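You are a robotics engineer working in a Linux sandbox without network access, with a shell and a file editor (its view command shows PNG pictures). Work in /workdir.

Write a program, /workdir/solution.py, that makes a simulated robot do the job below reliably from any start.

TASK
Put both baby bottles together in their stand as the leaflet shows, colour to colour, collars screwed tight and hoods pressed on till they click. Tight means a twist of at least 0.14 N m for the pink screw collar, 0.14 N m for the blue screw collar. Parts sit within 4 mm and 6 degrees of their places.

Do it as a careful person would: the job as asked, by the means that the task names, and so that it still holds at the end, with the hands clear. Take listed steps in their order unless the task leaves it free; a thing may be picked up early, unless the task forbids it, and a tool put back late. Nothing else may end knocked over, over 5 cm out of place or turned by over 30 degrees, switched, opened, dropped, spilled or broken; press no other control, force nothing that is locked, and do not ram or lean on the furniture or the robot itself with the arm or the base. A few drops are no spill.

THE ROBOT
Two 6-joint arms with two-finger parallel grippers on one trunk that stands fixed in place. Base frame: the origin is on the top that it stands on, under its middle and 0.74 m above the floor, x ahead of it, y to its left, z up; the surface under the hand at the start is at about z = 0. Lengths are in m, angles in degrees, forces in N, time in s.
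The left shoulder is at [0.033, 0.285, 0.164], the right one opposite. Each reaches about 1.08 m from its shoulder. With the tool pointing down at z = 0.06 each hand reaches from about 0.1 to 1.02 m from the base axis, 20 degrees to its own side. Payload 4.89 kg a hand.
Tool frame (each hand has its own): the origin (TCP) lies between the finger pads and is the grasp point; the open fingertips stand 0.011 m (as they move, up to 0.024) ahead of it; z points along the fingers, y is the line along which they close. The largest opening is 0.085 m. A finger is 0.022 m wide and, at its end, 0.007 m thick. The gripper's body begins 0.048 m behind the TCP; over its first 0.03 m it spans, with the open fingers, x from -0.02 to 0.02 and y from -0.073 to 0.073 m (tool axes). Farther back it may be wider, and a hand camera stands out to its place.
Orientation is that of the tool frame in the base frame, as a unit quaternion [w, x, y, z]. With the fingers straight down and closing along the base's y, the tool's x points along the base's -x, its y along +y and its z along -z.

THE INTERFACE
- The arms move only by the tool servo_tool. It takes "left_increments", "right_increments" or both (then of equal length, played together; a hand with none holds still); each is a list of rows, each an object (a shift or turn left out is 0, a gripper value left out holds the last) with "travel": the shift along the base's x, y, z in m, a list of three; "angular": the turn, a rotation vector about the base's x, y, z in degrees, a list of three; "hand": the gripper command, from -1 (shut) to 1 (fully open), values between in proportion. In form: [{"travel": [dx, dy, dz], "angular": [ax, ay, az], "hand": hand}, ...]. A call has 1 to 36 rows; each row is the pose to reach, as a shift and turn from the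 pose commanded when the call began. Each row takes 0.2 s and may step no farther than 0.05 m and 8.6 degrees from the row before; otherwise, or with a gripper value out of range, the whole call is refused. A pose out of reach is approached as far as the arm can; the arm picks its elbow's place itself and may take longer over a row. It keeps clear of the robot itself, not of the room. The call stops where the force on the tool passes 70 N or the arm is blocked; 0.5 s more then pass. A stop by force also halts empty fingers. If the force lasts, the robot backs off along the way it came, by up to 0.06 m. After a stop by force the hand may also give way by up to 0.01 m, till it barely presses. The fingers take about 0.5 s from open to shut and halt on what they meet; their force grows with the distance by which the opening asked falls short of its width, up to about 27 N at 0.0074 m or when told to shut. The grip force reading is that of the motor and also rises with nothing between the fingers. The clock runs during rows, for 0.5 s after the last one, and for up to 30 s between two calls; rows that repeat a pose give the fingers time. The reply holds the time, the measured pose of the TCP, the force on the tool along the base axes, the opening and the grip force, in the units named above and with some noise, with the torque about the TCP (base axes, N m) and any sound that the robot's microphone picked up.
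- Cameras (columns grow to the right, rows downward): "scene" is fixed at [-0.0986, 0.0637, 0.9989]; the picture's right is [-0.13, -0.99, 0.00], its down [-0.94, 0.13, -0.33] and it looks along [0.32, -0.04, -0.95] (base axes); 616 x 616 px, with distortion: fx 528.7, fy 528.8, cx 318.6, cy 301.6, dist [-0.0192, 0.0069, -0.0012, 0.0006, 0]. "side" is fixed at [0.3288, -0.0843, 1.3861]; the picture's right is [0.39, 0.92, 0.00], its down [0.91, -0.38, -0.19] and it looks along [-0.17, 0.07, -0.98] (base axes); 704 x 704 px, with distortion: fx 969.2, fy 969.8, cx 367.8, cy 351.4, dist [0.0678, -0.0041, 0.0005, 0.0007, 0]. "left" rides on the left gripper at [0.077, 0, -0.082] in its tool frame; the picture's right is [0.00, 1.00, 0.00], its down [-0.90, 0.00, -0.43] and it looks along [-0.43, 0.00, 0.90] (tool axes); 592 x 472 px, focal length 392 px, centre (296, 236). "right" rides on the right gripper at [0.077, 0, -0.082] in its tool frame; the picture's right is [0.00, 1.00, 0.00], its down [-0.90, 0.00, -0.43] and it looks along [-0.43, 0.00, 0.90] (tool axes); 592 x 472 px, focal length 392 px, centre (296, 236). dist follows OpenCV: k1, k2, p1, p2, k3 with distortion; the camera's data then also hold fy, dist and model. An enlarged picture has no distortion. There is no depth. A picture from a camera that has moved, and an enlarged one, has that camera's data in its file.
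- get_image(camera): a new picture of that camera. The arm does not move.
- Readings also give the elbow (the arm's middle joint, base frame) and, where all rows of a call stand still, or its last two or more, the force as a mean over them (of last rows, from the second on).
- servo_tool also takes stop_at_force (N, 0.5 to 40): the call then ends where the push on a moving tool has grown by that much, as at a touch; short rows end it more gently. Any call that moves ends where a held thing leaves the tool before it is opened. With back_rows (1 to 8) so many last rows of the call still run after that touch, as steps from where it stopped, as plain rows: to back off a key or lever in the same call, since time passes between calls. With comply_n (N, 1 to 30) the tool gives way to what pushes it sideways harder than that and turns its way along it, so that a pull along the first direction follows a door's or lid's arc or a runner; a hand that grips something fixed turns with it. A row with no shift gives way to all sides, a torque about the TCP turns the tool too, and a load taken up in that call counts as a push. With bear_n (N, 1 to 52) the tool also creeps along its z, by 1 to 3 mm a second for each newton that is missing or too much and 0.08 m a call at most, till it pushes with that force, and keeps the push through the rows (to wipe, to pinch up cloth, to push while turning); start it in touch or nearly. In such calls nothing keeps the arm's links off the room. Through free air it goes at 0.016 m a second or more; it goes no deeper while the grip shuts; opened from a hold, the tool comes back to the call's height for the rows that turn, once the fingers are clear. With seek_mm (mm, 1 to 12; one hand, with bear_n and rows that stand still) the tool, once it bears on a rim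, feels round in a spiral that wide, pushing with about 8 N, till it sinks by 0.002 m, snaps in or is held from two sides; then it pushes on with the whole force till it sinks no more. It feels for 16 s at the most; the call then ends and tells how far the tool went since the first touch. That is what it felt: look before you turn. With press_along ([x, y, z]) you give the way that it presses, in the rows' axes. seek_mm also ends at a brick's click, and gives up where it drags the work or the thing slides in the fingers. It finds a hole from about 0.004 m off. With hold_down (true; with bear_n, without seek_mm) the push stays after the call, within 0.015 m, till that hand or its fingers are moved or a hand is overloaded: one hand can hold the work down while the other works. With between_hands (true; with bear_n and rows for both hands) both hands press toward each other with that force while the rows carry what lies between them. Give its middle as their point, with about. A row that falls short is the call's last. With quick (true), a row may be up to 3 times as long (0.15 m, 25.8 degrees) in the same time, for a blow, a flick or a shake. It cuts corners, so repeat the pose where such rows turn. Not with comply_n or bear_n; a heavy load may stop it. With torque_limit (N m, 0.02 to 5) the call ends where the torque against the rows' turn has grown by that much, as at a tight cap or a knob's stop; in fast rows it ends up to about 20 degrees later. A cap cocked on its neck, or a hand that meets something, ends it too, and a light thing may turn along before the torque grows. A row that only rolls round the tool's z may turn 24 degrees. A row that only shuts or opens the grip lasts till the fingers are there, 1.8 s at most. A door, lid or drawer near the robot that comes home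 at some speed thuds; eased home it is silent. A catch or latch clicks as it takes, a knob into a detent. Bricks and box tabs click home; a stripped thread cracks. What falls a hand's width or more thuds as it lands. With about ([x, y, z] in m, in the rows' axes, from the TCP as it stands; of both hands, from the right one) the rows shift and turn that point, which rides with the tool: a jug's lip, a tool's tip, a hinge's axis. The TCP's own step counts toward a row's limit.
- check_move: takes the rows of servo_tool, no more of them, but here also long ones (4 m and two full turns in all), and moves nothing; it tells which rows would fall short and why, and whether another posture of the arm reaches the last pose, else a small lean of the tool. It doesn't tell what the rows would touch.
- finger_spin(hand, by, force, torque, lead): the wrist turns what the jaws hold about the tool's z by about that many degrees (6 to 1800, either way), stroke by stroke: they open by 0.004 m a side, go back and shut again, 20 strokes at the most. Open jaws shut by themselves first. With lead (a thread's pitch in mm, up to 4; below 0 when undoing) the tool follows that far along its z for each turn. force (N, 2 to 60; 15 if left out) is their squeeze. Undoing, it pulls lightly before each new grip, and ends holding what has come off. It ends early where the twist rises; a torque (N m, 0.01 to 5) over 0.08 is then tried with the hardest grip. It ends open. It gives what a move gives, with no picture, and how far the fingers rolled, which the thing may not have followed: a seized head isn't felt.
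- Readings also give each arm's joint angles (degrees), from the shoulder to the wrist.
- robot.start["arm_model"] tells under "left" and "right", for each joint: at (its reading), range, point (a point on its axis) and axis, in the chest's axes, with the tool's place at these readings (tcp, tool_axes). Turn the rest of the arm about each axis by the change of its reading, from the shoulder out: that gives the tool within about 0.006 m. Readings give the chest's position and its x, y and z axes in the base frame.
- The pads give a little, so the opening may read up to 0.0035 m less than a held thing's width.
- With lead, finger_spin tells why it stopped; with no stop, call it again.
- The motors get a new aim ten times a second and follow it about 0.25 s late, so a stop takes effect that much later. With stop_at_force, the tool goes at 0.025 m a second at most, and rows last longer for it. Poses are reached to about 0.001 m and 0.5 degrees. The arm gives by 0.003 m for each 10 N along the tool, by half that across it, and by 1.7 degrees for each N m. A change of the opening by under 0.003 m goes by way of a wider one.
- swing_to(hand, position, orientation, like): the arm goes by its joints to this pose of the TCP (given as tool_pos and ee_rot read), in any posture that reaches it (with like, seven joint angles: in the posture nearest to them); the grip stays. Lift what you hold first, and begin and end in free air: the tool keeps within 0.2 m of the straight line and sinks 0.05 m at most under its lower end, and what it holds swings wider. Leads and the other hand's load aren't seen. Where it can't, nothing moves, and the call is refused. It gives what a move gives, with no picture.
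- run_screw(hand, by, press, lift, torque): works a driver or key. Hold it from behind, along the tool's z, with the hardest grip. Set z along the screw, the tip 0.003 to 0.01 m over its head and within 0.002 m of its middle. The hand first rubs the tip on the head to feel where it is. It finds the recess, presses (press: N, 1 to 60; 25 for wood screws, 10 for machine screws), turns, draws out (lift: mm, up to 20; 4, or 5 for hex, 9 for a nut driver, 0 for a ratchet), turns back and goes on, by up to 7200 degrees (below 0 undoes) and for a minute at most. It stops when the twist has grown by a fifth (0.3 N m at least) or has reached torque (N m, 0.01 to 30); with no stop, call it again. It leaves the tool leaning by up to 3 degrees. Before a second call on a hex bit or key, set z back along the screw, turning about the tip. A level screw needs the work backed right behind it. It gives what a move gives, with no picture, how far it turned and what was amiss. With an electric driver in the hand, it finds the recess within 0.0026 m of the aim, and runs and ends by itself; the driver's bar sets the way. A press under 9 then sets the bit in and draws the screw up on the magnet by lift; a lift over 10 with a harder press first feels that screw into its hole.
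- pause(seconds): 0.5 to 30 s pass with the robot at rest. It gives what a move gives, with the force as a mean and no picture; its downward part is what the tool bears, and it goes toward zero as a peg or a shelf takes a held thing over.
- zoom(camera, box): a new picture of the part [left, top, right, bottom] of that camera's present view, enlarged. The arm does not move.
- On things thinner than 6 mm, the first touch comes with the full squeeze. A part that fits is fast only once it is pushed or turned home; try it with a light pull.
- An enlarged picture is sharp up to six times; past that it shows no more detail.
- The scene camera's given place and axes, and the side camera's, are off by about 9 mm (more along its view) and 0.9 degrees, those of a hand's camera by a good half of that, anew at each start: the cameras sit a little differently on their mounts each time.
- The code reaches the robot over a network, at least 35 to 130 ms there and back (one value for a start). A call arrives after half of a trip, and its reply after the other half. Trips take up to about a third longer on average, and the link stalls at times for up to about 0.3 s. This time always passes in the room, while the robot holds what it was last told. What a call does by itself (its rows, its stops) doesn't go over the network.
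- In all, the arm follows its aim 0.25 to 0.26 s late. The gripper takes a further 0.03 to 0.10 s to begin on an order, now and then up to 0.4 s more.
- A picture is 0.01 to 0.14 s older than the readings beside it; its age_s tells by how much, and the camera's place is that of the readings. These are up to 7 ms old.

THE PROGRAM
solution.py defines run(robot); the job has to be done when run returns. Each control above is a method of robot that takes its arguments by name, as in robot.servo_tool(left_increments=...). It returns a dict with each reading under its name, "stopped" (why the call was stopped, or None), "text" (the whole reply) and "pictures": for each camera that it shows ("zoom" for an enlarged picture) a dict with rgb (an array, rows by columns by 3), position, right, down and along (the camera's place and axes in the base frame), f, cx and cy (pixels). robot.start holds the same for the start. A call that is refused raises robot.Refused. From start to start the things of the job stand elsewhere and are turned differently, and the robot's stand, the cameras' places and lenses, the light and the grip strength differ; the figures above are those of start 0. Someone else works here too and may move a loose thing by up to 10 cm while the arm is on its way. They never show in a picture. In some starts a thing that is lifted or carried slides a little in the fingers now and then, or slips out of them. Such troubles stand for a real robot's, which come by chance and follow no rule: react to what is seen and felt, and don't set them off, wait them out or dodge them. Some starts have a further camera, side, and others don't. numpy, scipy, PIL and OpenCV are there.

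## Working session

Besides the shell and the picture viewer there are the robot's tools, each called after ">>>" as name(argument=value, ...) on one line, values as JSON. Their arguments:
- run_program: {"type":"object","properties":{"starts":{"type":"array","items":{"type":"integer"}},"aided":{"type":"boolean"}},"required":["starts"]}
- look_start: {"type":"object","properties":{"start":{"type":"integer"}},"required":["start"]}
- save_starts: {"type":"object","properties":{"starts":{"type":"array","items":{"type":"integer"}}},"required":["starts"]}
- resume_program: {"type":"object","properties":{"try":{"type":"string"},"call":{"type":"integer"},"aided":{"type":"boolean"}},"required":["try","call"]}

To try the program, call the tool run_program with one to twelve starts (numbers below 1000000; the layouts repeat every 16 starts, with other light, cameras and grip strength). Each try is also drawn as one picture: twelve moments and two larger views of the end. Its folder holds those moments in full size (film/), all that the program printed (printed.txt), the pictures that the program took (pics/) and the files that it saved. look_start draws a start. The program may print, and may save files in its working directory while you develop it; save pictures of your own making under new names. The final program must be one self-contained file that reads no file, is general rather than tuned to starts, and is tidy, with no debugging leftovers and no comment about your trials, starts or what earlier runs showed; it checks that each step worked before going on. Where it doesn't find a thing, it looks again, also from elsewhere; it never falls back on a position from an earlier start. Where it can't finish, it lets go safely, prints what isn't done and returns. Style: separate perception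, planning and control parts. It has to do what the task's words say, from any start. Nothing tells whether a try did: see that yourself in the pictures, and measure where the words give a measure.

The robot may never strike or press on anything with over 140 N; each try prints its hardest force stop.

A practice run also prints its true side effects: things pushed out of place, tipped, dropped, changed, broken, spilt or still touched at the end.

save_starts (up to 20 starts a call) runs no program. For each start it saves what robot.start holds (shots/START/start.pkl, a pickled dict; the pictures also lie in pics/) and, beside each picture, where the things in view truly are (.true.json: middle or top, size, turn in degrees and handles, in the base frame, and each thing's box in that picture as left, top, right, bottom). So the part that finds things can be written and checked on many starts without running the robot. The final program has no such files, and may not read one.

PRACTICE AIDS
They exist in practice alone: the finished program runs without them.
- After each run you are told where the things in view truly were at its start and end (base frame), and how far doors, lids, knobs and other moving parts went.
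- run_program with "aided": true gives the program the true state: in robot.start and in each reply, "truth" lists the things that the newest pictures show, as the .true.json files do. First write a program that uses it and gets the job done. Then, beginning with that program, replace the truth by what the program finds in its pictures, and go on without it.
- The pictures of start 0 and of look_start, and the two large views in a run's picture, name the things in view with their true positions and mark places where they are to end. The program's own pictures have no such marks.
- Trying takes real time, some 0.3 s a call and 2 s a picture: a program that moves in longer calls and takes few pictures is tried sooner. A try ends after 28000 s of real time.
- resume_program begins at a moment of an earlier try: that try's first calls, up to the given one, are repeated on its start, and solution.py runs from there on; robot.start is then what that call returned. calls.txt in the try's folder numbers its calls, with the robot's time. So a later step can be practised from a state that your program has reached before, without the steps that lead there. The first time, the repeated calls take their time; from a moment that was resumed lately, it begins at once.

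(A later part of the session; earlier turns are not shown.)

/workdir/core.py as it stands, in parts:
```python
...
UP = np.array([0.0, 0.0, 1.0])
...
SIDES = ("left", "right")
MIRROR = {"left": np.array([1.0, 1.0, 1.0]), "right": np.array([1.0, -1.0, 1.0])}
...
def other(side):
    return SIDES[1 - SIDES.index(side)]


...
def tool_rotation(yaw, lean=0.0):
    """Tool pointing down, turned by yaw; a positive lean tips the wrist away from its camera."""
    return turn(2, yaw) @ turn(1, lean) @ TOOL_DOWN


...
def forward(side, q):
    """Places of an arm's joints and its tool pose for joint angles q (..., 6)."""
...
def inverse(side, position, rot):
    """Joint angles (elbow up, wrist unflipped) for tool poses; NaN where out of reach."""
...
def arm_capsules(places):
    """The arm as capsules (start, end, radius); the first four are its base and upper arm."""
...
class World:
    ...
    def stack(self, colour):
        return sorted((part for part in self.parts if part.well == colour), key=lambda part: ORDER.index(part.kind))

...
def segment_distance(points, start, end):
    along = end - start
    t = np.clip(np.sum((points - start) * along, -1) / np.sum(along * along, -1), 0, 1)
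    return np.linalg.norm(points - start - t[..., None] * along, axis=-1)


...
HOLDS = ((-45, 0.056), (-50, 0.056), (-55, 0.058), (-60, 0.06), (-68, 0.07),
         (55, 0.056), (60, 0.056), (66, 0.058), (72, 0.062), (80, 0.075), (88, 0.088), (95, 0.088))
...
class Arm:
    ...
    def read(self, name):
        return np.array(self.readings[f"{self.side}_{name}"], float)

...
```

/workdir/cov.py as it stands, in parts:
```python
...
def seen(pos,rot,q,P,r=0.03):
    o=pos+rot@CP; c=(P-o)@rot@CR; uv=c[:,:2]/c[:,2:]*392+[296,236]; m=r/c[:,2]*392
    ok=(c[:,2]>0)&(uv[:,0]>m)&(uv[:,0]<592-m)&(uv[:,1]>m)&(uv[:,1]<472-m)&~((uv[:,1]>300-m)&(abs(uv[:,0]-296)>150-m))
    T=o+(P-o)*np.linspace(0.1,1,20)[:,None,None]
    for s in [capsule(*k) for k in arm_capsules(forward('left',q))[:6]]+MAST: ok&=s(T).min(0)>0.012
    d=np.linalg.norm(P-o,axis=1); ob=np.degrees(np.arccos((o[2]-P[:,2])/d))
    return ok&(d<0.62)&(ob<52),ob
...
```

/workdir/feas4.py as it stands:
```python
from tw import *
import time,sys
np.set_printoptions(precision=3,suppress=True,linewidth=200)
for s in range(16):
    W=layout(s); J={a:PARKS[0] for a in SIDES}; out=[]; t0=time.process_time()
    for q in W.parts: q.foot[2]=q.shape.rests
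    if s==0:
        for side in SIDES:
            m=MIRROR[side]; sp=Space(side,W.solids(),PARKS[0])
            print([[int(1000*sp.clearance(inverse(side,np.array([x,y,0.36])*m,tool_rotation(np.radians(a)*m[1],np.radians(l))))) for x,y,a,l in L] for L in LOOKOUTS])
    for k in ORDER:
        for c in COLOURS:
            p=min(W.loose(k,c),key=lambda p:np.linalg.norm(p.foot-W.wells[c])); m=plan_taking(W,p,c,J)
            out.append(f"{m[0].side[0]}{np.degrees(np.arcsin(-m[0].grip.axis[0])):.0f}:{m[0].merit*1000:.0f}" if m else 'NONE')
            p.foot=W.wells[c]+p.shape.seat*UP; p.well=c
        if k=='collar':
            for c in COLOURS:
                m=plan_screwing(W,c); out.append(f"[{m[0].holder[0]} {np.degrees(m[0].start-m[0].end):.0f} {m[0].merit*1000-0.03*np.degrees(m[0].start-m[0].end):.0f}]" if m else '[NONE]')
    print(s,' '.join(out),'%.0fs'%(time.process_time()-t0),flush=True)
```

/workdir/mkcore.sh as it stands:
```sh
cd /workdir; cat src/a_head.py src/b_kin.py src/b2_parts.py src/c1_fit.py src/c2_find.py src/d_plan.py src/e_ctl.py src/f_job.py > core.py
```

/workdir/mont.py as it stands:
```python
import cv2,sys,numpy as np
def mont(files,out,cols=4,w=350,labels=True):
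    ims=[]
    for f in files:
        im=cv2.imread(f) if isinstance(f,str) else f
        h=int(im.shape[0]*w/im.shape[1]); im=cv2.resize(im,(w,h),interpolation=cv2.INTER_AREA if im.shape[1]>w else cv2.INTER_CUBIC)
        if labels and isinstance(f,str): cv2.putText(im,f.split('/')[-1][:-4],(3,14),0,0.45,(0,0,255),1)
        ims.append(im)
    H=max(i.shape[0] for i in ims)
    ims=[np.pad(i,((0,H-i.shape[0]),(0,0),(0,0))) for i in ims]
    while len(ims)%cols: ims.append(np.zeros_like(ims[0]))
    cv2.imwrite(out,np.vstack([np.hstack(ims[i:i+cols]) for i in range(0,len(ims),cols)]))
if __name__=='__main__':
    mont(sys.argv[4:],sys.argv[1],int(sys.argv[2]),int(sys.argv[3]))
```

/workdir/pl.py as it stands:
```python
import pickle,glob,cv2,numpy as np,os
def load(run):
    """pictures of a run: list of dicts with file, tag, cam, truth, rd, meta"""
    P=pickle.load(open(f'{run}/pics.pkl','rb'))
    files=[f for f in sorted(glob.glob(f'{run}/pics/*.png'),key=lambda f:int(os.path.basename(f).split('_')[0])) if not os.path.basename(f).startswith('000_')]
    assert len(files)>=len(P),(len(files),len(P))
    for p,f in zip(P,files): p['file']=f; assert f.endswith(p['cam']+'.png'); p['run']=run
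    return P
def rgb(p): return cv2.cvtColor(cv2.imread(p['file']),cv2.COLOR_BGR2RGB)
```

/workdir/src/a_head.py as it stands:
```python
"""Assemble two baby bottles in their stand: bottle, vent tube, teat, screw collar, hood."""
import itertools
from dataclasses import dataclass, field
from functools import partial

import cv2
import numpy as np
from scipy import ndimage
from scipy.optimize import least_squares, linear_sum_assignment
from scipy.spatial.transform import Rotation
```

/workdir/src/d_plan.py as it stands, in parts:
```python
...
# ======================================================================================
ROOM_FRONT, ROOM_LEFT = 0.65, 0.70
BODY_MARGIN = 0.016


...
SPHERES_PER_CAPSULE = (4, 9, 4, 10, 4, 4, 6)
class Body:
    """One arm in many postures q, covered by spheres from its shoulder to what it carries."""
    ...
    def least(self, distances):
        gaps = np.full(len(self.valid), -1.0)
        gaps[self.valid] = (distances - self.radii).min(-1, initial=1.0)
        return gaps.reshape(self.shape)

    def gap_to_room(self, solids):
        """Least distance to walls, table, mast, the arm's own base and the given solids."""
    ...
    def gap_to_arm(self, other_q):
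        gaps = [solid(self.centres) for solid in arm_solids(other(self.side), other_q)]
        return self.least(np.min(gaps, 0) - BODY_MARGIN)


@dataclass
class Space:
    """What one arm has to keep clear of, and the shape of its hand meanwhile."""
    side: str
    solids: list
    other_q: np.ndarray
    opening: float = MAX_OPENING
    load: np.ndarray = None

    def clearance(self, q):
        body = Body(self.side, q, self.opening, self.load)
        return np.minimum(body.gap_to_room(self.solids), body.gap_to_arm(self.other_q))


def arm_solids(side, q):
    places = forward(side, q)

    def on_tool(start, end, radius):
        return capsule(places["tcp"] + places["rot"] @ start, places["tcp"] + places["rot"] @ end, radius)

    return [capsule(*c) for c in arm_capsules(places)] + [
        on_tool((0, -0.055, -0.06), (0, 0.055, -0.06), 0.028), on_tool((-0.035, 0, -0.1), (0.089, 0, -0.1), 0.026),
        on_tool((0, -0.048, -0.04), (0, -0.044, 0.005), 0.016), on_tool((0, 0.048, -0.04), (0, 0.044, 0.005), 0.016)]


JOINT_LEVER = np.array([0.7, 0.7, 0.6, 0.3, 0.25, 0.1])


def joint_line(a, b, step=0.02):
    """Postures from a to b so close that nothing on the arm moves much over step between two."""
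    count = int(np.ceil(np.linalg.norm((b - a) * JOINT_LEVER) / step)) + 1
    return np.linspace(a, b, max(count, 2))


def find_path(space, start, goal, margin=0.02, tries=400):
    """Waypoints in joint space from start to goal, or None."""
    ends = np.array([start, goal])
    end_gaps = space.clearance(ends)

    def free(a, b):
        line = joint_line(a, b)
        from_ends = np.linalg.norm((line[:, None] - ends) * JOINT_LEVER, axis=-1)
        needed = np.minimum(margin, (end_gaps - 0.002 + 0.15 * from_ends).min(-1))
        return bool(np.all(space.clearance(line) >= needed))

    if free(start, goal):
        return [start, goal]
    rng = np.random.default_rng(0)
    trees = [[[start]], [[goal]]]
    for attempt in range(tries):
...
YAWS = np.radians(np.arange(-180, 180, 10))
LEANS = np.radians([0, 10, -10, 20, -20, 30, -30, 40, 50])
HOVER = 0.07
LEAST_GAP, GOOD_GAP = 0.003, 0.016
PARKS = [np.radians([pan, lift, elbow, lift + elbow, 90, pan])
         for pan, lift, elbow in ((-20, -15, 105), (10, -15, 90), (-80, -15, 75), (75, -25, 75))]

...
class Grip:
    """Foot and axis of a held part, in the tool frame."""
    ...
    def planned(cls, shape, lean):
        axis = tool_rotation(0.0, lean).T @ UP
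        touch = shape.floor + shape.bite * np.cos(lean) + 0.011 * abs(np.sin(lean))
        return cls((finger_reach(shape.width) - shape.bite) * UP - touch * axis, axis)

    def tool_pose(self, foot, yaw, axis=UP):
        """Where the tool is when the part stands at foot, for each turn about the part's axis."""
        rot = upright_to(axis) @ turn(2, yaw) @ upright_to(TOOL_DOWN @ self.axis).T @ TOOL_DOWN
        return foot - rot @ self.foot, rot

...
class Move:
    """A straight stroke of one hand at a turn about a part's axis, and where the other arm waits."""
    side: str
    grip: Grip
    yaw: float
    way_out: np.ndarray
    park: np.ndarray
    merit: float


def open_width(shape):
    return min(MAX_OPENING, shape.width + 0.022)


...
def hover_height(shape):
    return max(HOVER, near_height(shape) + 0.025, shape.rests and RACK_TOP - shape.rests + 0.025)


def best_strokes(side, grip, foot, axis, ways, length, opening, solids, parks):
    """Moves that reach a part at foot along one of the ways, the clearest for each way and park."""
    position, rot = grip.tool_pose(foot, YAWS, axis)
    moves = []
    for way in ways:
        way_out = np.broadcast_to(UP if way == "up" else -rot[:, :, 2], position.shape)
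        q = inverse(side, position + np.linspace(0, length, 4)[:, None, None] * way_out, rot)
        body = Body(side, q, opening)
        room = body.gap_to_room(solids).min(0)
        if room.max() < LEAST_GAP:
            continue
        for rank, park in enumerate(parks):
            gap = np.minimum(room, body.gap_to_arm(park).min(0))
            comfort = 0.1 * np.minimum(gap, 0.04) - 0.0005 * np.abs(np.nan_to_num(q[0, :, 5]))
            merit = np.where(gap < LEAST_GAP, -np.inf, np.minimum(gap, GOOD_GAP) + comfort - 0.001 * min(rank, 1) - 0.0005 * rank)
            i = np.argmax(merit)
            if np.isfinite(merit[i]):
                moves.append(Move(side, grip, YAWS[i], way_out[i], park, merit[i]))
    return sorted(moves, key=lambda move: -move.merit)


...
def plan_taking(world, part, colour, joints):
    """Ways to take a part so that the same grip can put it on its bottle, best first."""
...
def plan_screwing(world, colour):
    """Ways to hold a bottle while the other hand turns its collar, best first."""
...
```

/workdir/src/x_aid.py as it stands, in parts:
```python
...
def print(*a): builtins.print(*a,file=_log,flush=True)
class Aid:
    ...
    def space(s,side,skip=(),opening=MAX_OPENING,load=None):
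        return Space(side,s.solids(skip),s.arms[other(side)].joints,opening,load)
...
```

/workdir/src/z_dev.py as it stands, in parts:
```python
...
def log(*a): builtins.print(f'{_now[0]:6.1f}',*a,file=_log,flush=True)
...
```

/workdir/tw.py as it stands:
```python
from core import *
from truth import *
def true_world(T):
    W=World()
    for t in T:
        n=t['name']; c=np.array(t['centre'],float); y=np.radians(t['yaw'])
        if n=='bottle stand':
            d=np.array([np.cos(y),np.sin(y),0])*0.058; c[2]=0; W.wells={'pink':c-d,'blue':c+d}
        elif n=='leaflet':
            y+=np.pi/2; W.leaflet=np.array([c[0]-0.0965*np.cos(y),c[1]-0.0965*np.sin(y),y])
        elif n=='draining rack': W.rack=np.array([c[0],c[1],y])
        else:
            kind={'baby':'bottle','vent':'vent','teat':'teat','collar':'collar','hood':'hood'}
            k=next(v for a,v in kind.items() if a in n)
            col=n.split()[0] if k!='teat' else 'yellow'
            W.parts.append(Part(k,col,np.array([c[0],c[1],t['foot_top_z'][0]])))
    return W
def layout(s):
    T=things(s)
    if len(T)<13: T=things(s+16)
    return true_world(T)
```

View /tmp/m.png

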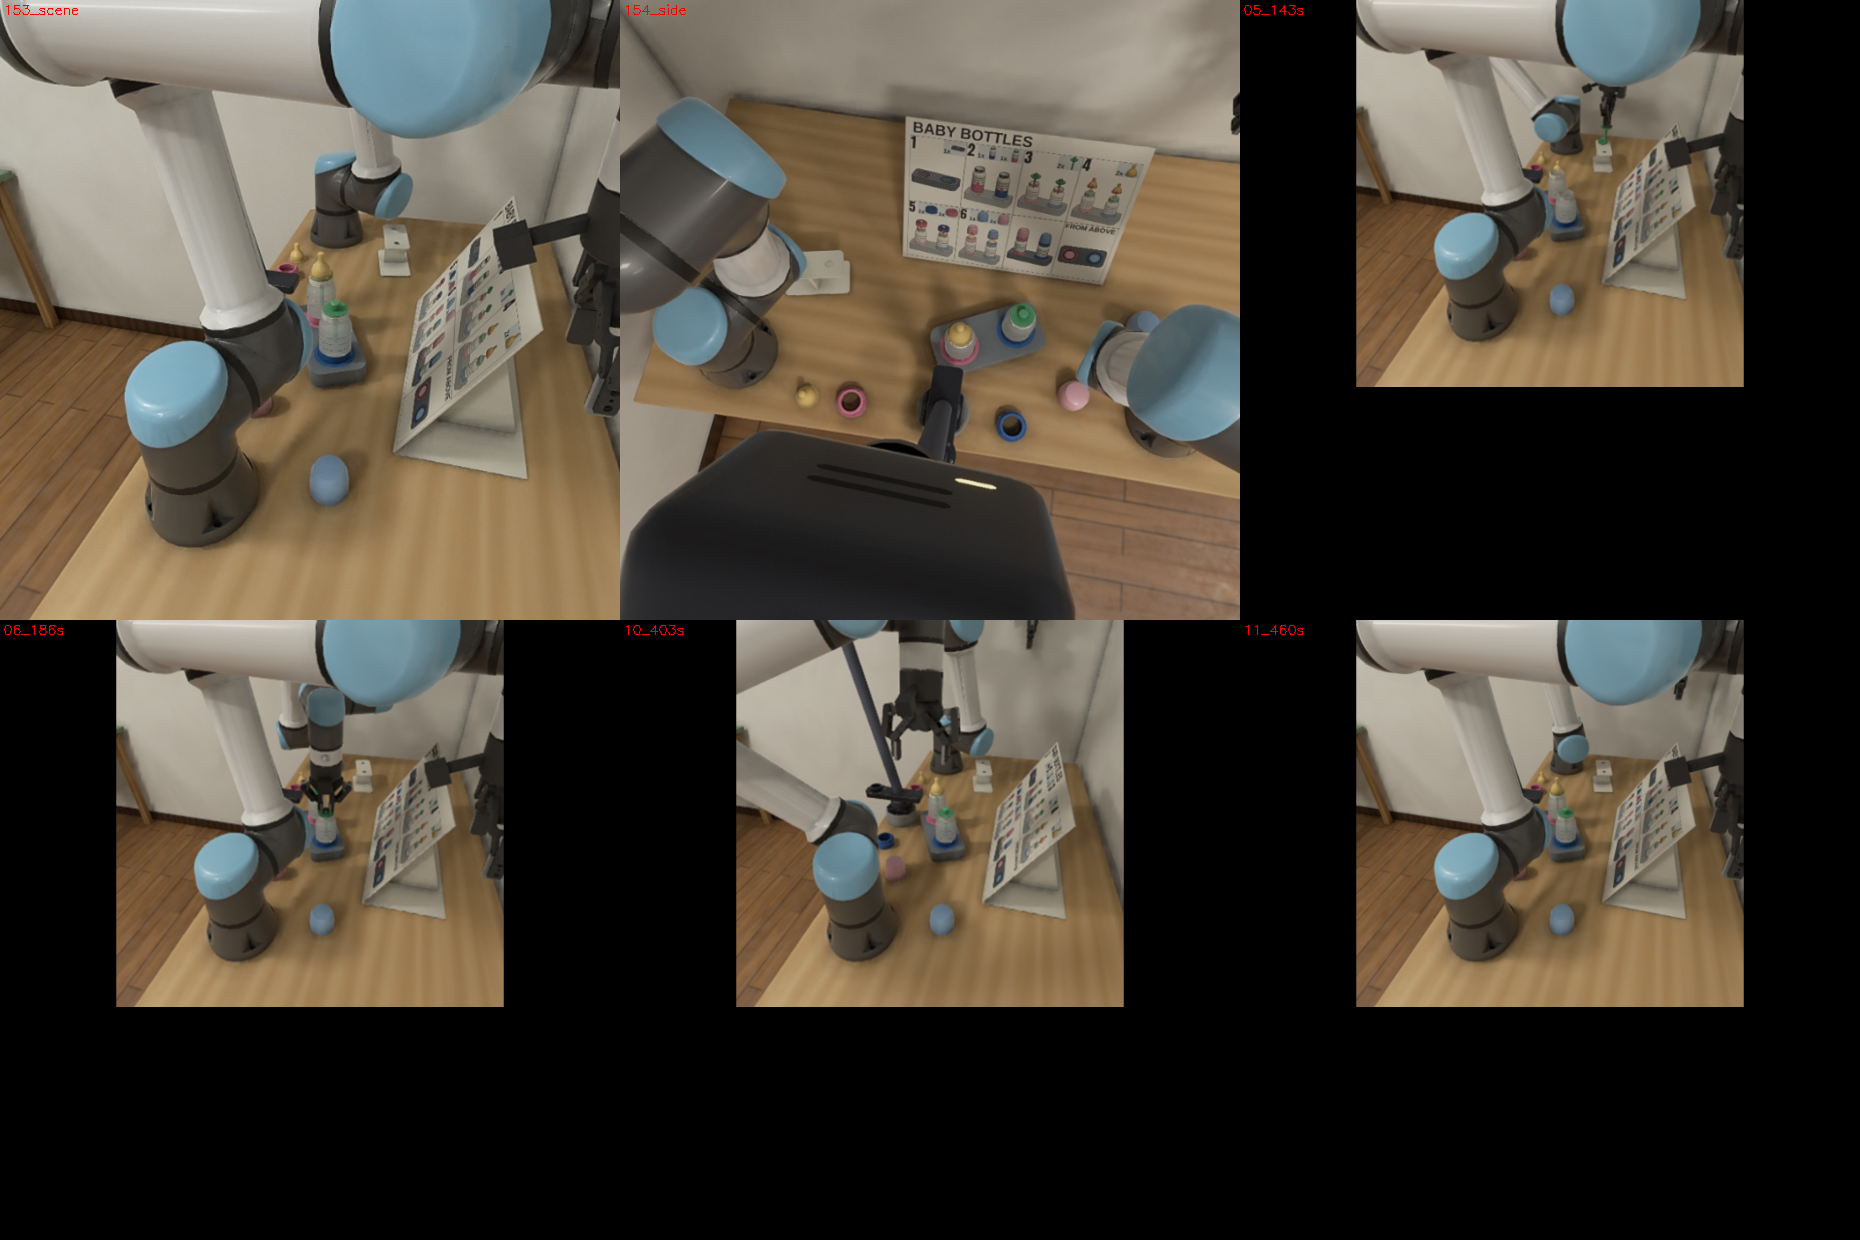

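```bash
cd /workdir; cat > arms.py <<'E'
from pv import *
NAMES=['base','sh','upper','elbow','fore','w1','w2','hand','knuck','cam','f1','f2']
def caps(side,q):
    P=forward(side,q); T=lambda p:P['tcp']+P['rot']@np.array(p,float)
    return list(arm_capsules(P))+[(T((0,-.055,-.06)),T((0,.055,-.06)),.028),(T((-.035,0,-.1)),T((.089,0,-.1)),.026),(T((0,-.048,-.04)),T((0,-.044,.005)),.016),(T((0,.048,-.04)),T((0,.044,.005)),.016)]
def pairs(ql,qr):
    out=[]
    for i,(a,b,r) in enumerate(caps('left',ql)):
        pts=np.linspace(a,b,60)
        for j,(c,d,s) in enumerate(caps('right',qr)):
            out.append((round(1000*float(segment_distance(pts,c,d).min()-r-s)),NAMES[i],NAMES[j]))
    return sorted(out)[:4]
def jq(p,s): return np.radians(np.delete(p['rd'][s+'_joint angles'],2))
if __name__=='__main__':
  for s in (16,18,22):
    P=load(f'runs/019_start{s}'); n=0
    for i,p in enumerate(P):
        if p['cam']=='scene' and p['t']>320 and p['t']<700 and n<4: n+=1; print(s,p['t'],pairs(jq(p,'left'),jq(p,'right')),p['rd']['left_tool_pos'],p['rd']['right_tool_pos'])
  print('fine ones')
  for s in range(16,23):
    for p in load(f'runs/019_start{s}'):
        if p['tag']!='survey' and p['cam'] in SIDES:
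            g=pairs(jq(p,'left'),jq(p,'right'))
            if g[0][0]<36 and p['t']<640: print(s,p['t'],p['tag'][0],g[:3])
E
python3 arms.py; grep SCREW runs/019_start{16,18,22}/log.txt | cut -c15-150 | head -12
```

```text
16 476.6 [(221, 'f2', 'sh'), (240, 'knuck', 'sh'), (250, 'f2', 'upper'), (268, 'knuck', 'upper')] [0.185, 0.0446, 0.0879] [0.4665, -0.4217, 0.3305]
16 541.6 [(344, 'elbow', 'elbow'), (371, 'elbow', 'upper'), (371, 'upper', 'elbow'), (398, 'upper', 'upper')] [0.4654, 0.4237, 0.3318] [0.4662, -0.4254, 0.3324]
16 602.3 [(345, 'elbow', 'elbow'), (372, 'elbow', 'upper'), (372, 'upper', 'elbow'), (399, 'upper', 'upper')] [0.4662, 0.4224, 0.3311] [0.4653, -0.4243, 0.3301]
18 331.0 [(8, 'hand', 'elbow'), (14, 'knuck', 'fore'), (14, 'w2', 'elbow'), (17, 'hand', 'upper')] [0.1674, 0.0162, 0.2521] [0.1765, 0.0414, 0.0788]
18 391.0 [(7, 'hand', 'elbow'), (11, 'knuck', 'fore'), (15, 'w2', 'elbow'), (16, 'hand', 'upper')] [0.1693, 0.0171, 0.2582] [0.1756, 0.0415, 0.079]
18 594.4 [(9, 'hand', 'elbow'), (13, 'knuck', 'fore'), (16, 'w2', 'elbow'), (18, 'hand', 'upper')] [0.1681, 0.0167, 0.2551] [0.1759, 0.0405, 0.0815]
18 654.7 [(8, 'hand', 'elbow'), (12, 'knuck', 'fore'), (16, 'w2', 'elbow'), (17, 'hand', 'upper')] [0.169, 0.0168, 0.2569] [0.1764, 0.0407, 0.0793]
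22 528.9 [(39, 'hand', 'elbow'), (42, 'knuck', 'upper'), (45, 'w2', 'upper'), (48, 'hand', 'upper')] [0.1694, -0.1153, 0.2135] [0.2137, -0.1322, 0.0903]
22 582.2 [(38, 'knuck', 'upper'), (40, 'hand', 'elbow'), (44, 'w2', 'upper'), (47, 'hand', 'upper')] [0.1683, -0.1167, 0.213] [0.2234, -0.1337, 0.0894]
22 634.7 [(38, 'hand', 'elbow'), (40, 'knuck', 'upper'), (44, 'w2', 'upper'), (46, 'w2', 'elbow')] [0.1685, -0.1154, 0.2143] [0.2162, -0.1326, 0.0896]
22 688.7 [(38, 'hand', 'elbow'), (43, 'knuck', 'upper'), (45, 'w2', 'upper'), (46, 'w2', 'elbow')] [0.1679, -0.1135, 0.2152] [0.2135, -0.1306, 0.0903]
fine ones
16 266.7 look_from [(35, 'hand', 'cam'), (37, 'w2', 'cam'), (43, 'hand', 'hand')]
17 461.4 see_collar [(34, 'knuck', 'upper'), (45, 'f1', 'sh'), (53, 'f1', 'upper')]
17 466.6 see_collar [(31, 'knuck', 'upper'), (48, 'f1', 'cam'), (53, 'f1', 'upper')]
16/log.txt: 340.1 SCREW 202 pink left [0.1428 0.0208 0.0615] [-0.75  -0.433 -0.5  ] [60.  0.] merit 12.5
16/log.txt: 469.8 SCREW 268 blue left [ 0.1368 -0.0991  0.0755] [-0.4162  0.8925 -0.1736] [ -40. -100.] merit 15.8
16/log.txt: 532.5 SCREW 291 blue left [ 0.1363 -0.1021  0.0755] [-0.4162  0.8925 -0.1736] [ -40. -100.] merit 15.8
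16/log.txt: 594.2 SCREW 313 blue left [ 0.1363 -0.1021  0.0755] [-0.4162  0.8925 -0.1736] [ -40. -100.] merit 15.8
16/log.txt: 657.7 SCREW 335 blue right [ 0.1378 -0.1022  0.0755] [-0.6964  0.6964 -0.1736] [-20. -80.] merit 15.8
18/log.txt: 314.4 SCREW 179 pink right [ 0.1499 -0.0043  0.0629] [-0.4755 -0.8236 -0.309 ] [ -90. -150.] merit 14.2
18/log.txt: 373.2 SCREW 207 pink right [ 0.1499 -0.0043  0.0629] [-0.4755 -0.8236 -0.309 ] [ -90. -150.] merit 14.2
18/log.txt: 432.8 SCREW 235 blue right [ 0.1667 -0.1239  0.0755] [-0.633   0.7544 -0.1736] [-20. -80.] merit 15.6
18/log.txt: 558.1 SCREW 300 pink right [ 0.1499 -0.0043  0.0629] [-0.4755 -0.8236 -0.309 ] [ -90. -150.] merit 14.2
18/log.txt: 637.2 SCREW 330 pink right [ 0.1499 -0.0043  0.0629] [-0.4755 -0.8236 -0.309 ] [ -90. -150.] merit 14.2
18/log.txt: 696.9 SCREW 358 pink right [ 0.1499 -0.0043  0.0629] [-0.4755 -0.8236 -0.309 ] [ -90. -150.] merit 14.2
18/log.txt: 757.6 SCREW 386 pink right [ 0.1499 -0.0043  0.0629] [-0.4755 -0.8236 -0.309 ] [ -90. -150.] merit 14.2
```

```bash
cd /workdir; cat an_chk.py; grep -l check_move src/x*.py; cat src/x4.py | head -30; grep -h "check\|would" runs/00[2-6]*/printed.txt | head -8 | cut -c1-400
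```

```text
from core import *
import pickle,re,collections,sys
out=pickle.load(open(sys.argv[1]+'/chk.pkl','rb'))
print(collections.Counter(re.sub(r'[-\d.,]+ ?','',o[-1]) for o in out).most_common(12))
res=collections.defaultdict(list)
names=['sh']*4+['ua']*9+['el']*4+['fa']*10+['w1']*4+['w2']*4+['w3']*6+['gb','stalk','cam','box','box']+['f']*28
for side,p0,R0,p,R,oq,text in out:
    t=np.arange(1,37)/36
    P=p0+(p-p0)*t[:,None]; RR=Rotation.from_rotvec(rotation_vector(R@R0.T)*t[:,None]).as_matrix()@R0
    q=inverse(side,P,RR)
    m=re.search(r'\(row (\d+): ([^;]*);',text)
    k=int(m.group(1))-1 if m else 36
    def gaps(q):
        pts,rad,pl=arm_spheres(side,q[None],0.085); pts=pts[0]
        g={}
        for i,s in enumerate(MAST): g[f'mast{i}']=s(pts)-rad
        for i,s in enumerate(arm_solids(other(side),oq)): g[f'oth{i}']=s(pts)-rad
        for i,(a,b,r) in enumerate(arm_capsules(pl)[:3]):
            v=segment_distance(pts,a[0],b[0])-r-rad; v[:31]=1; g[f'own{i}']=v
        kk=min(g,key=lambda n:g[n].min()); return kk,names[g[kk].argmin()],g[kk].min()
    if k<36 and np.isfinite(q[k]).all():
        g=gaps(q[k]); res[(m.group(2)[:40],g[0],g[1])].append(round(g[2]*1000))
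    elif k<36: res[(m.group(2)[:40],'nan','')].append(0)
for k,v in sorted(res.items()): print(k,len(v),sorted(v)[:2],np.median(v),sorted(v)[-3:])
src/x2.py
def run(robot):
    robot.start.update(robot.pause(seconds=0.5)); robot.start['truth']=[]
    A=Aid(robot); L,R=A.arms['left'],A.arms['right']
    w=np.array([*A.get('blue baby')['centre'][:2],0])
    rot=tool_rotation(np.radians(0))
    R.line(w+0.24*UP,rot); R.line(w+0.152*UP,rot); R.settle(w+0.152*UP,rot); R.grip(0); A.say('right','grip'); A.show('blue baby','blue screw')
    for k in range(3):
        R.line(R.position,turn(2,np.radians(-30))@R.rot); A.say('right','twist'); A.show('blue baby','blue screw')
    R.grip(0.066); R.line(R.position,rot); R.grip(0)
    for n in (3,6,10):
        R.line(R.position,turn(2,np.radians(-30))@R.rot,bear_n=n); A.say('right',f'bear {n}'); A.show('blue baby','blue screw','stand'); A.snap('left')
    R.grip(0.066); R.line(R.position,rot)
    r=R.call('finger_spin',hand='right',by=360,force=15,torque=0.2,lead=3); A.say('right','spin'); A.show('blue baby','blue screw','stand'); A.snap('left')
{'stopped': None, 'text': "left hand would fall short: row 1, 2 (row 1: the arm would meet the robot's body; short by 0.08 m and 0.0 degrees; no clear posture reaches the last pose from here)", 'left hand would fall short': "row 1, 2 (row 1: the arm would meet the robot's body; short by 0.08 m and 0.0 degrees; no clear posture reaches the last pose from here)", 'truth': [{'name': 'bottle stand', '
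over t 72.1 pos [ 0.1319 -0.1413  0.2601] F [-0.2, 0.3, 0.0] T [0.02, -0.01, -0.01] w 0.0165 gf 22.7 stop None | left hand out of reach, approached as far as the arm can: row 1 (row 1: the arm would meet the other arm; short by 0.017 m and 0.0 degrees)
touch t 73.1 pos [ 0.1319 -0.1413  0.2601] F [0.5, 0.2, 0.1] T [-0.02, 0.04, -0.02] w 0.0165 gf 23.1 stop None | left hand out of reach, approached as far as the arm can: row 1 (row 1: the arm would meet the other arm; short by 0.004 m and 0.0 degrees)
push t 74.8 pos [ 0.1323 -0.143   0.2518] F [-0.3, 1.2, 0.3] T [-0.02, 0.0, 0.0] w 0.0165 gf 23.1 stop None | left hand out of reach, approached as far as the arm can: row 4 (row 4: the arm would meet the other arm; short by 0.005 m and 0.0 degrees)
```

```bash
cd /workdir; cat > arms2.py <<'E'
from arms import *
import re
for s in range(16,23):
    L=open(f'runs/019_start{s}/log.txt').read().split('\n'); seen=set()
    for i,l in enumerate(L):
        m=re.search(r'SCREW \d+ (\w+) (\w+) \[(.*?)\] \[(.*?)\] \[(.*?)\]',l)
        if not m or (m[1],m[2],m[4]) in seen: continue
        seen.add((m[1],m[2],m[4]))
        nxt=next((k for k in L[i+1:] if 'TROUBLE' in k or 'roll' in k),'')
        h=m[2]; p,z,a=(np.array(m[k].split(),float) for k in (3,4,5))
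        R=None
        for lean,_ in HOLDS:
            for y in np.arange(-180,180,5):
                r=tool_rotation(np.radians(y),np.radians(lean))
                if np.abs(r[:,2]-z).max()<2e-3: R=r; ln=lean; yy=y
        qh=inverse(h,p,R); w=np.r_[(p+0.003*z)[:2],0]; g=[]
        for y in np.linspace(a[0],a[1],7):
            qt=inverse(other(h),w+0.144*UP,tool_rotation(np.radians(y))); g+=pairs(*((qh,qt) if h=='left' else (qt,qh)))
        qt=inverse(other(h),w+0.214*UP,tool_rotation(np.radians(a[0]))); hv=pairs(*((qh,qt) if h=='left' else (qt,qh)))
        best={}
        for d,x,y in sorted(g): best.setdefault((x,y),d)
        print(s,m[1],h,ln,yy,'OK ' if 'roll' in nxt else 'BAD',[(d,*k) for k,d in list(best.items())[:3]],'hover',hv[0])
E
python3 arms2.py
```

```text
16 pink left 60 30 OK  [(-12, 'cam', 'knuck'), (4, 'cam', 'cam'), (5, 'cam', 'f1')] hover (7, 'cam', 'f1')
16 blue left 80 -65 BAD [(20, 'cam', 'knuck'), (21, 'knuck', 'f2'), (25, 'knuck', 'f1')] hover (-3, 'elbow', 'cam')
16 blue right 80 -45 OK  [(20, 'knuck', 'cam'), (21, 'f2', 'knuck'), (25, 'f1', 'knuck')] hover (41, 'f1', 'cam')
17 pink right 60 -40 OK  [(-12, 'knuck', 'cam'), (4, 'cam', 'cam'), (5, 'f1', 'cam')] hover (7, 'f1', 'cam')
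17 blue right 88 -40 OK  [(19, 'f1', 'f1'), (19, 'f2', 'f2'), (20, 'f1', 'knuck')] hover (31, 'knuck', 'upper')
18 pink right 72 60 BAD [(12, 'knuck', 'cam'), (14, 'cam', 'cam'), (20, 'f1', 'cam')] hover (4, 'w2', 'elbow')
18 blue right 80 -50 OK  [(22, 'f1', 'knuck'), (22, 'f2', 'knuck'), (24, 'knuck', 'cam')] hover (38, 'f1', 'cam')
19 pink left 88 55 OK  [(18, 'knuck', 'f2'), (19, 'f1', 'f1'), (19, 'f2', 'f2')] hover (53, 'cam', 'f1')
19 blue right 60 -30 OK  [(-12, 'knuck', 'cam'), (4, 'cam', 'cam'), (5, 'f1', 'cam')] hover (7, 'f1', 'cam')
20 pink left 80 45 OK  [(20, 'cam', 'knuck'), (21, 'knuck', 'f2'), (25, 'knuck', 'f1')] hover (41, 'cam', 'f1')
20 blue right 80 -45 OK  [(20, 'knuck', 'cam'), (21, 'f2', 'knuck'), (25, 'f1', 'knuck')] hover (41, 'f1', 'cam')
21 pink left 60 35 OK  [(-14, 'cam', 'knuck'), (1, 'cam', 'f2'), (4, 'cam', 'cam')] hover (10, 'cam', 'f1')
21 blue right 80 -65 OK  [(20, 'knuck', 'cam'), (21, 'f2', 'knuck'), (25, 'f1', 'knuck')] hover (41, 'f1', 'cam')
22 pink left 60 25 OK  [(-14, 'cam', 'knuck'), (1, 'cam', 'f2'), (4, 'cam', 'cam')] hover (10, 'cam', 'f1')
22 blue right 88 -20 BAD [(19, 'f1', 'f1'), (19, 'f2', 'f2'), (20, 'f1', 'knuck')] hover (26, 'hand', 'elbow')
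```

```bash
cd /workdir; python3 - <<'E'
p='/workdir/src/d_plan.py'; s=open(p).read()
s=s.replace('''ROOM_FRONT, ROOM_LEFT = 0.65, 0.70
BODY_MARGIN = 0.016
''','''ROOM_FRONT, ROOM_LEFT = 0.63, 0.67
BODY_MARGIN, ELBOW_MARGIN = 0.016, 0.03  # the robot keeps this far from itself, and farther yet from an upper arm
''')
s=s.replace('''        gaps = [solid(self.centres) for solid in arm_solids(other(self.side), other_q)]
        return self.least(np.min(gaps, 0) - BODY_MARGIN)
''','''        gaps = np.array([solid(self.centres) for solid in arm_solids(other(self.side), other_q)])
        gaps[2:4] -= ELBOW_MARGIN
        gaps[4:, :, SPHERES_PER_CAPSULE[0]:sum(SPHERES_PER_CAPSULE[:3])] -= ELBOW_MARGIN
        return self.least(gaps.min(0) - BODY_MARGIN)
''')
s=s.replace('''    end_gaps = space.clearance(ends)

''','''    end_gaps = space.clearance(ends)
    if end_gaps[1] < -0.002:
        return None

''')
s=s.replace("(-80, -15, 75), (75, -25, 75))]","(-55, -22, 62), (75, -25, 75))]")
a=s.index("def best_strokes"); b=s.index("@dataclass\nclass Screwing")
s=s[:a]+'''@dataclass
class Screwing:
    """One hand holds the bottle from the side; the other turns from yaw `start` down to `end`."""
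    holder: str
    position: np.ndarray
    rot: np.ndarray
    start: float
    end: float
    merit: float


def by_merit(plans):
    return sorted(plans, key=lambda plan: -plan.merit)


class Planner:
    """Chooses hands and grips; tool orientations that have just failed are shunned."""

    def __init__(self, world, arms):
        self.world, self.arms = world, arms
        self.shunned = []

    def dislike(self, side, rot):
        return sum(0.01 * (np.sum(rot * failed, (-2, -1)) > 1 + 2 * np.cos(0.5))
                   for failed_side, failed in self.shunned if failed_side == side)

    def parks(self, side):
        """Postures in which an arm can wait, beginning with its present one."""
        clear = Body(side, np.array(PARKS)).gap_to_room(self.world.solids()) > 0.01
        return [self.arms[side].joints] + list(np.array(PARKS)[clear])

    def strokes(self, side, grip, foot, axis, ways, length, opening, solids):
        """Moves that reach a part at foot along one of the ways, the clearest for each way and park."""
        position, rot = grip.tool_pose(foot, YAWS, axis)
        moves = []
        for way in ways:
            way_out = np.broadcast_to(UP if way == "up" else -rot[:, :, 2], position.shape)
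            q = inverse(side, position + np.linspace(0, length, 4)[:, None, None] * way_out, rot)
            body = Body(side, q, opening)
            room = body.gap_to_room(solids).min(0)
            if room.max() < LEAST_GAP:
                continue
            cost = self.dislike(side, rot) + 0.0005 * np.abs(np.nan_to_num(q[0, :, 5]))
            for rank, park in enumerate(self.parks(other(side))):
                gap = np.minimum(room, body.gap_to_arm(park).min(0))
                merit = np.minimum(gap, GOOD_GAP) + 0.1 * np.minimum(gap, 0.04) - cost - 0.0005 * (rank + 2 * bool(rank))
                i = np.argmax(np.where(gap < LEAST_GAP, -np.inf, merit))
                if gap[i] >= LEAST_GAP:
                    moves.append(Move(side, grip, YAWS[i], rot[i], way_out[i], park, merit[i]))
        return by_merit(moves)

    def placing(self, side, part, grip, foot, beneath=()):
        """Ways to lower a held part till it stands at foot, best first."""
        shape = part.shape
        return self.strokes(side, grip, foot, UP, ["up"], shape.engage + 0.035, open_width(shape),
                            self.world.solids([part, *beneath]))

    def taking(self, part, colour):
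        """Ways to take a part so that the same grip can put it on its bottle, best first."""
        shape, world = part.shape, self.world
        ways = ["up"] if part.kind == "vent" else ["up", "back"]
        moves = []
        for side, lean in itertools.product(SIDES, LEANS):
            cost = 0.012 * lean ** 2 + 0.003 * abs(lean) + 0.003 * (part.foot[1] * MIRROR[side][1] < 0)
            if moves and max(move.merit for move in moves) > 1.25 * GOOD_GAP - cost:
                continue
            grip = Grip.planned(shape, lean)
            takes = self.strokes(side, grip, part.foot, part.axis, ways, hover_height(shape), open_width(shape),
                                 world.solids([part]))
            puts = takes and self.placing(side, part, grip, world.wells[colour] + shape.seat * UP, world.stack(colour))
            for take in takes[:3] if puts else []:
                take.merit = min(take.merit, puts[0].merit) - cost
                moves.append(take)
        return by_merit(moves)

    def screwing(self, colour):
        """Ways to hold a bottle while the other hand turns its collar, best first."""
        well, solids = self.world.wells[colour], self.world.solids(self.world.stack(colour))
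        outward = well - np.mean(list(self.world.wells.values()), 0)
        plans = []
        for holder in SIDES:
            heights = SCREW_HEIGHT + np.array([0.0, HOVER])[:, None, None]
            q_turning = inverse(other(holder), well + heights * UP, tool_rotation(YAWS))
            turning = Body(other(holder), q_turning, SCREW_OPENING)
            turning_room = turning.gap_to_room(solids)
            for lean, height in HOLDS:
                rot = tool_rotation(np.radians(np.arange(-180, 180, 5)), np.radians(lean))
                position = well + height * UP - 0.003 * rot[:, :, 2]
                q = inverse(holder, position - np.linspace(0, HOLD_APPROACH, 3)[:, None, None] * rot[:, :, 2], rot)
                room = Body(holder, q, HOLD_OPENING).gap_to_room(solids).min(0)
                cost = self.dislike(holder, rot) + np.full(len(rot), 0.004 * (outward[1] * MIRROR[holder][1] < 0))
                for i in np.nonzero(room > LEAST_GAP)[0]:
                    gaps = np.minimum(turning_room, turning.gap_to_arm(q[0, i]) + HAND_LEEWAY)
                    gaps[1] = np.minimum(gaps[1], turning.gap_to_arm(q[-1, i])[1]) - HAND_LEEWAY / 2
                    for steps in (15, 12, 9, 6):
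                        window = (np.arange(len(YAWS))[:, None] + np.arange(steps + 1)) % len(YAWS)
                        smooth = np.all(np.abs(np.diff(q_turning[0, window, 5])) < 1, axis=1)
                        gap = np.where(smooth, np.minimum(gaps[0, window].min(1), gaps[1, window[:, -1]]), -1)
                        j = np.argmax(np.minimum(gap, 0.03) + 0.1 * gaps[0, window].mean(1))
                        if gap[j] > LEAST_GAP:
                            merit = min(gap[j], room[i], GOOD_GAP) + 0.1 * min(room[i], 0.03) + 0.0003 * steps - cost[i]
                            plans.append(Screwing(holder, position[i], rot[i], YAWS[j] + np.radians(10 * steps), YAWS[j], merit))
        return by_merit(plans)


'''
s=s.replace('''    yaw: float
    way_out''','''    yaw: float
    rot: np.ndarray
    way_out''')
s=s.replace('''LEAST_GAP, GOOD_GAP = 0.003, 0.016
''','''LEAST_GAP, GOOD_GAP, HAND_LEEWAY = 0.003, 0.016, 0.008
SCREW_HEIGHT, SCREW_OPENING, HOLD_OPENING, HOLD_APPROACH = 0.144, 0.07, 0.08, 0.055
# Lean of the hand that holds a bottle from the side, and the height at which it takes hold.
HOLDS = ((-45, 0.056), (-50, 0.056), (-55, 0.058), (-60, 0.06), (-68, 0.07),
         (55, 0.056), (60, 0.056), (66, 0.058), (72, 0.062), (80, 0.075), (88, 0.088), (95, 0.088))
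''')
open(p,'w').write(s)

p='/workdir/feas4.py'; s=open(p).read()
s=s.replace("J={a:PARKS[0] for a in SIDES};","PL=Planner(W,{a:type('A',(),dict(joints=PARKS[0])) for a in SIDES});").replace("plan_taking(W,p,c,J)","PL.taking(p,c)").replace("plan_screwing(W,c)","PL.screwing(c)")
s=s.replace('''out.append(f"[{m[0].holder[0]} ''','''ok=m and pathok(W,c,m[0]); out.append(f"[{'' if ok else 'NOPATH '}{m[0].holder[0]} ''')
s=s.replace("for s in range(16):",'''def pathok(W,c,m):
    h=m.holder; q=inverse(h,m.position-HOLD_APPROACH*m.rot[:,2],m.rot)
    a=any(find_path(Space(h,W.solids(),PARKS[0],0.08),PARKS[0],q,mg) for mg in (0.025,0.012,0.006))
    b=any(find_path(Space(other(h),W.solids(),q,0.078),PARKS[0],inverse(other(h),W.wells[c]+0.214*UP,tool_rotation(m.start)),mg) for mg in (0.025,0.012,0.006))
    return a and b
for s in range(16):''').replace("            print([[int","            print(Body(side,np.array(PARKS)).gap_to_room(W.solids()),forward(side,PARKS[2])['tcp'],[[int")
open(p,'w').write(s)
E
sh mkcore.sh; python3 feas4.py
```

```text
[0.073 0.064 0.051 0.018] [0.28  0.501 0.616] [[71, 47, 69], [65, 67, 75], [101, 64, 68]]
[0.052 0.071 0.045 0.083] [ 0.28  -0.501  0.616] [[101, 86, 100], [88, 58, 101], [101, 83, 36]]
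0 r-0:19 l-0:20 l-0:18 l-0:18 l-10:17 l-20:17 l-0:18 r-10:18 [l 60 11] [r 60 14] r-10:13 r-0:20 14s
1 r-0:20 l10:18 l-0:18 l-0:18 l-20:16 l30:12 l-10:19 r-0:18 [l 60 11] [r 60 13] r-20:15 r-30:14 24s
2 r-0:20 l-0:18 l-0:18 l-0:18 l-20:17 l10:17 l-10:19 r-10:18 [l 60 11] [r 60 11] l-0:12 r30:14 14s
3 r-0:20 l-0:19 l-0:18 l-10:17 l20:16 l30:13 l10:17 r10:17 [l 60 16] [r 60 11] r-10:17 r-30:14 17s
4 r-0:20 l-0:19 l-0:18 l-0:17 l-30:13 l-40:10 l-10:19 r-30:14 [l 60 14] [r 60 14] r-30:13 r-10:19 19s
5 r-0:20 l-10:19 l-0:18 l-0:18 l-20:17 l20:15 l-10:17 r-0:19 [l 60 7] [r 60 14] r-20:17 r-10:18 15s
6 r-0:20 l-0:19 l-0:18 l-0:18 l-10:18 l-30:15 l10:17 r10:17 [l 60 9] [r 60 11] r-30:15 r-10:18 17s
7 r-0:19 l-0:19 l-0:18 l-10:17 l-20:17 l-30:15 l-10:19 r-0:19 [l 60 11] [r 60 11] r-20:16 r-20:15 16s
8 r-0:20 l-0:19 l-0:18 l-0:18 l20:15 l-30:15 l-10:19 r-30:15 [l 60 7] [r 60 14] r30:13 r-0:20 15s
9 r-0:20 l-0:18 l-0:18 l-0:18 l-20:17 l-30:14 l10:18 r-0:19 [l 60 11] [r 60 13] r-10:18 r-0:20 15s
10 r-0:20 l10:18 l-0:18 l-0:18 l-10:19 l20:16 l-0:19 r-20:16 [l 60 14] [r 60 11] r-20:15 r-20:17 15s
11 r-0:20 l-0:20 l-0:18 l-0:18 l-30:15 l-10:19 l-10:19 r-20:16 [l 60 11] [r 60 14] l20:9 r-20:16 23s
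12 r-0:20 l-0:20 l-0:18 l-0:18 l20:15 l30:12 l-10:19 r-30:14 [l 60 11] [r 60 18] r-20:17 r-10:19 15s
13 r-0:20 l-0:20 l-0:18 l-0:18 l-10:18 l30:14 l-10:19 r-20:17 [l 60 10] [r 60 11] r-10:18 r30:12 13s
14 r-0:20 l-10:19 l-0:18 l-0:18 l10:14 l-30:15 l-0:19 r-20:15 [l 150 11] [r 60 18] r30:11 r-20:17 26s
15 r-0:20 l-0:19 l-0:18 l-0:18 l10:14 l-30:14 l-10:19 r-10:19 [l 60 6] [r 60 15] r20:14 r-10:19 14s
```

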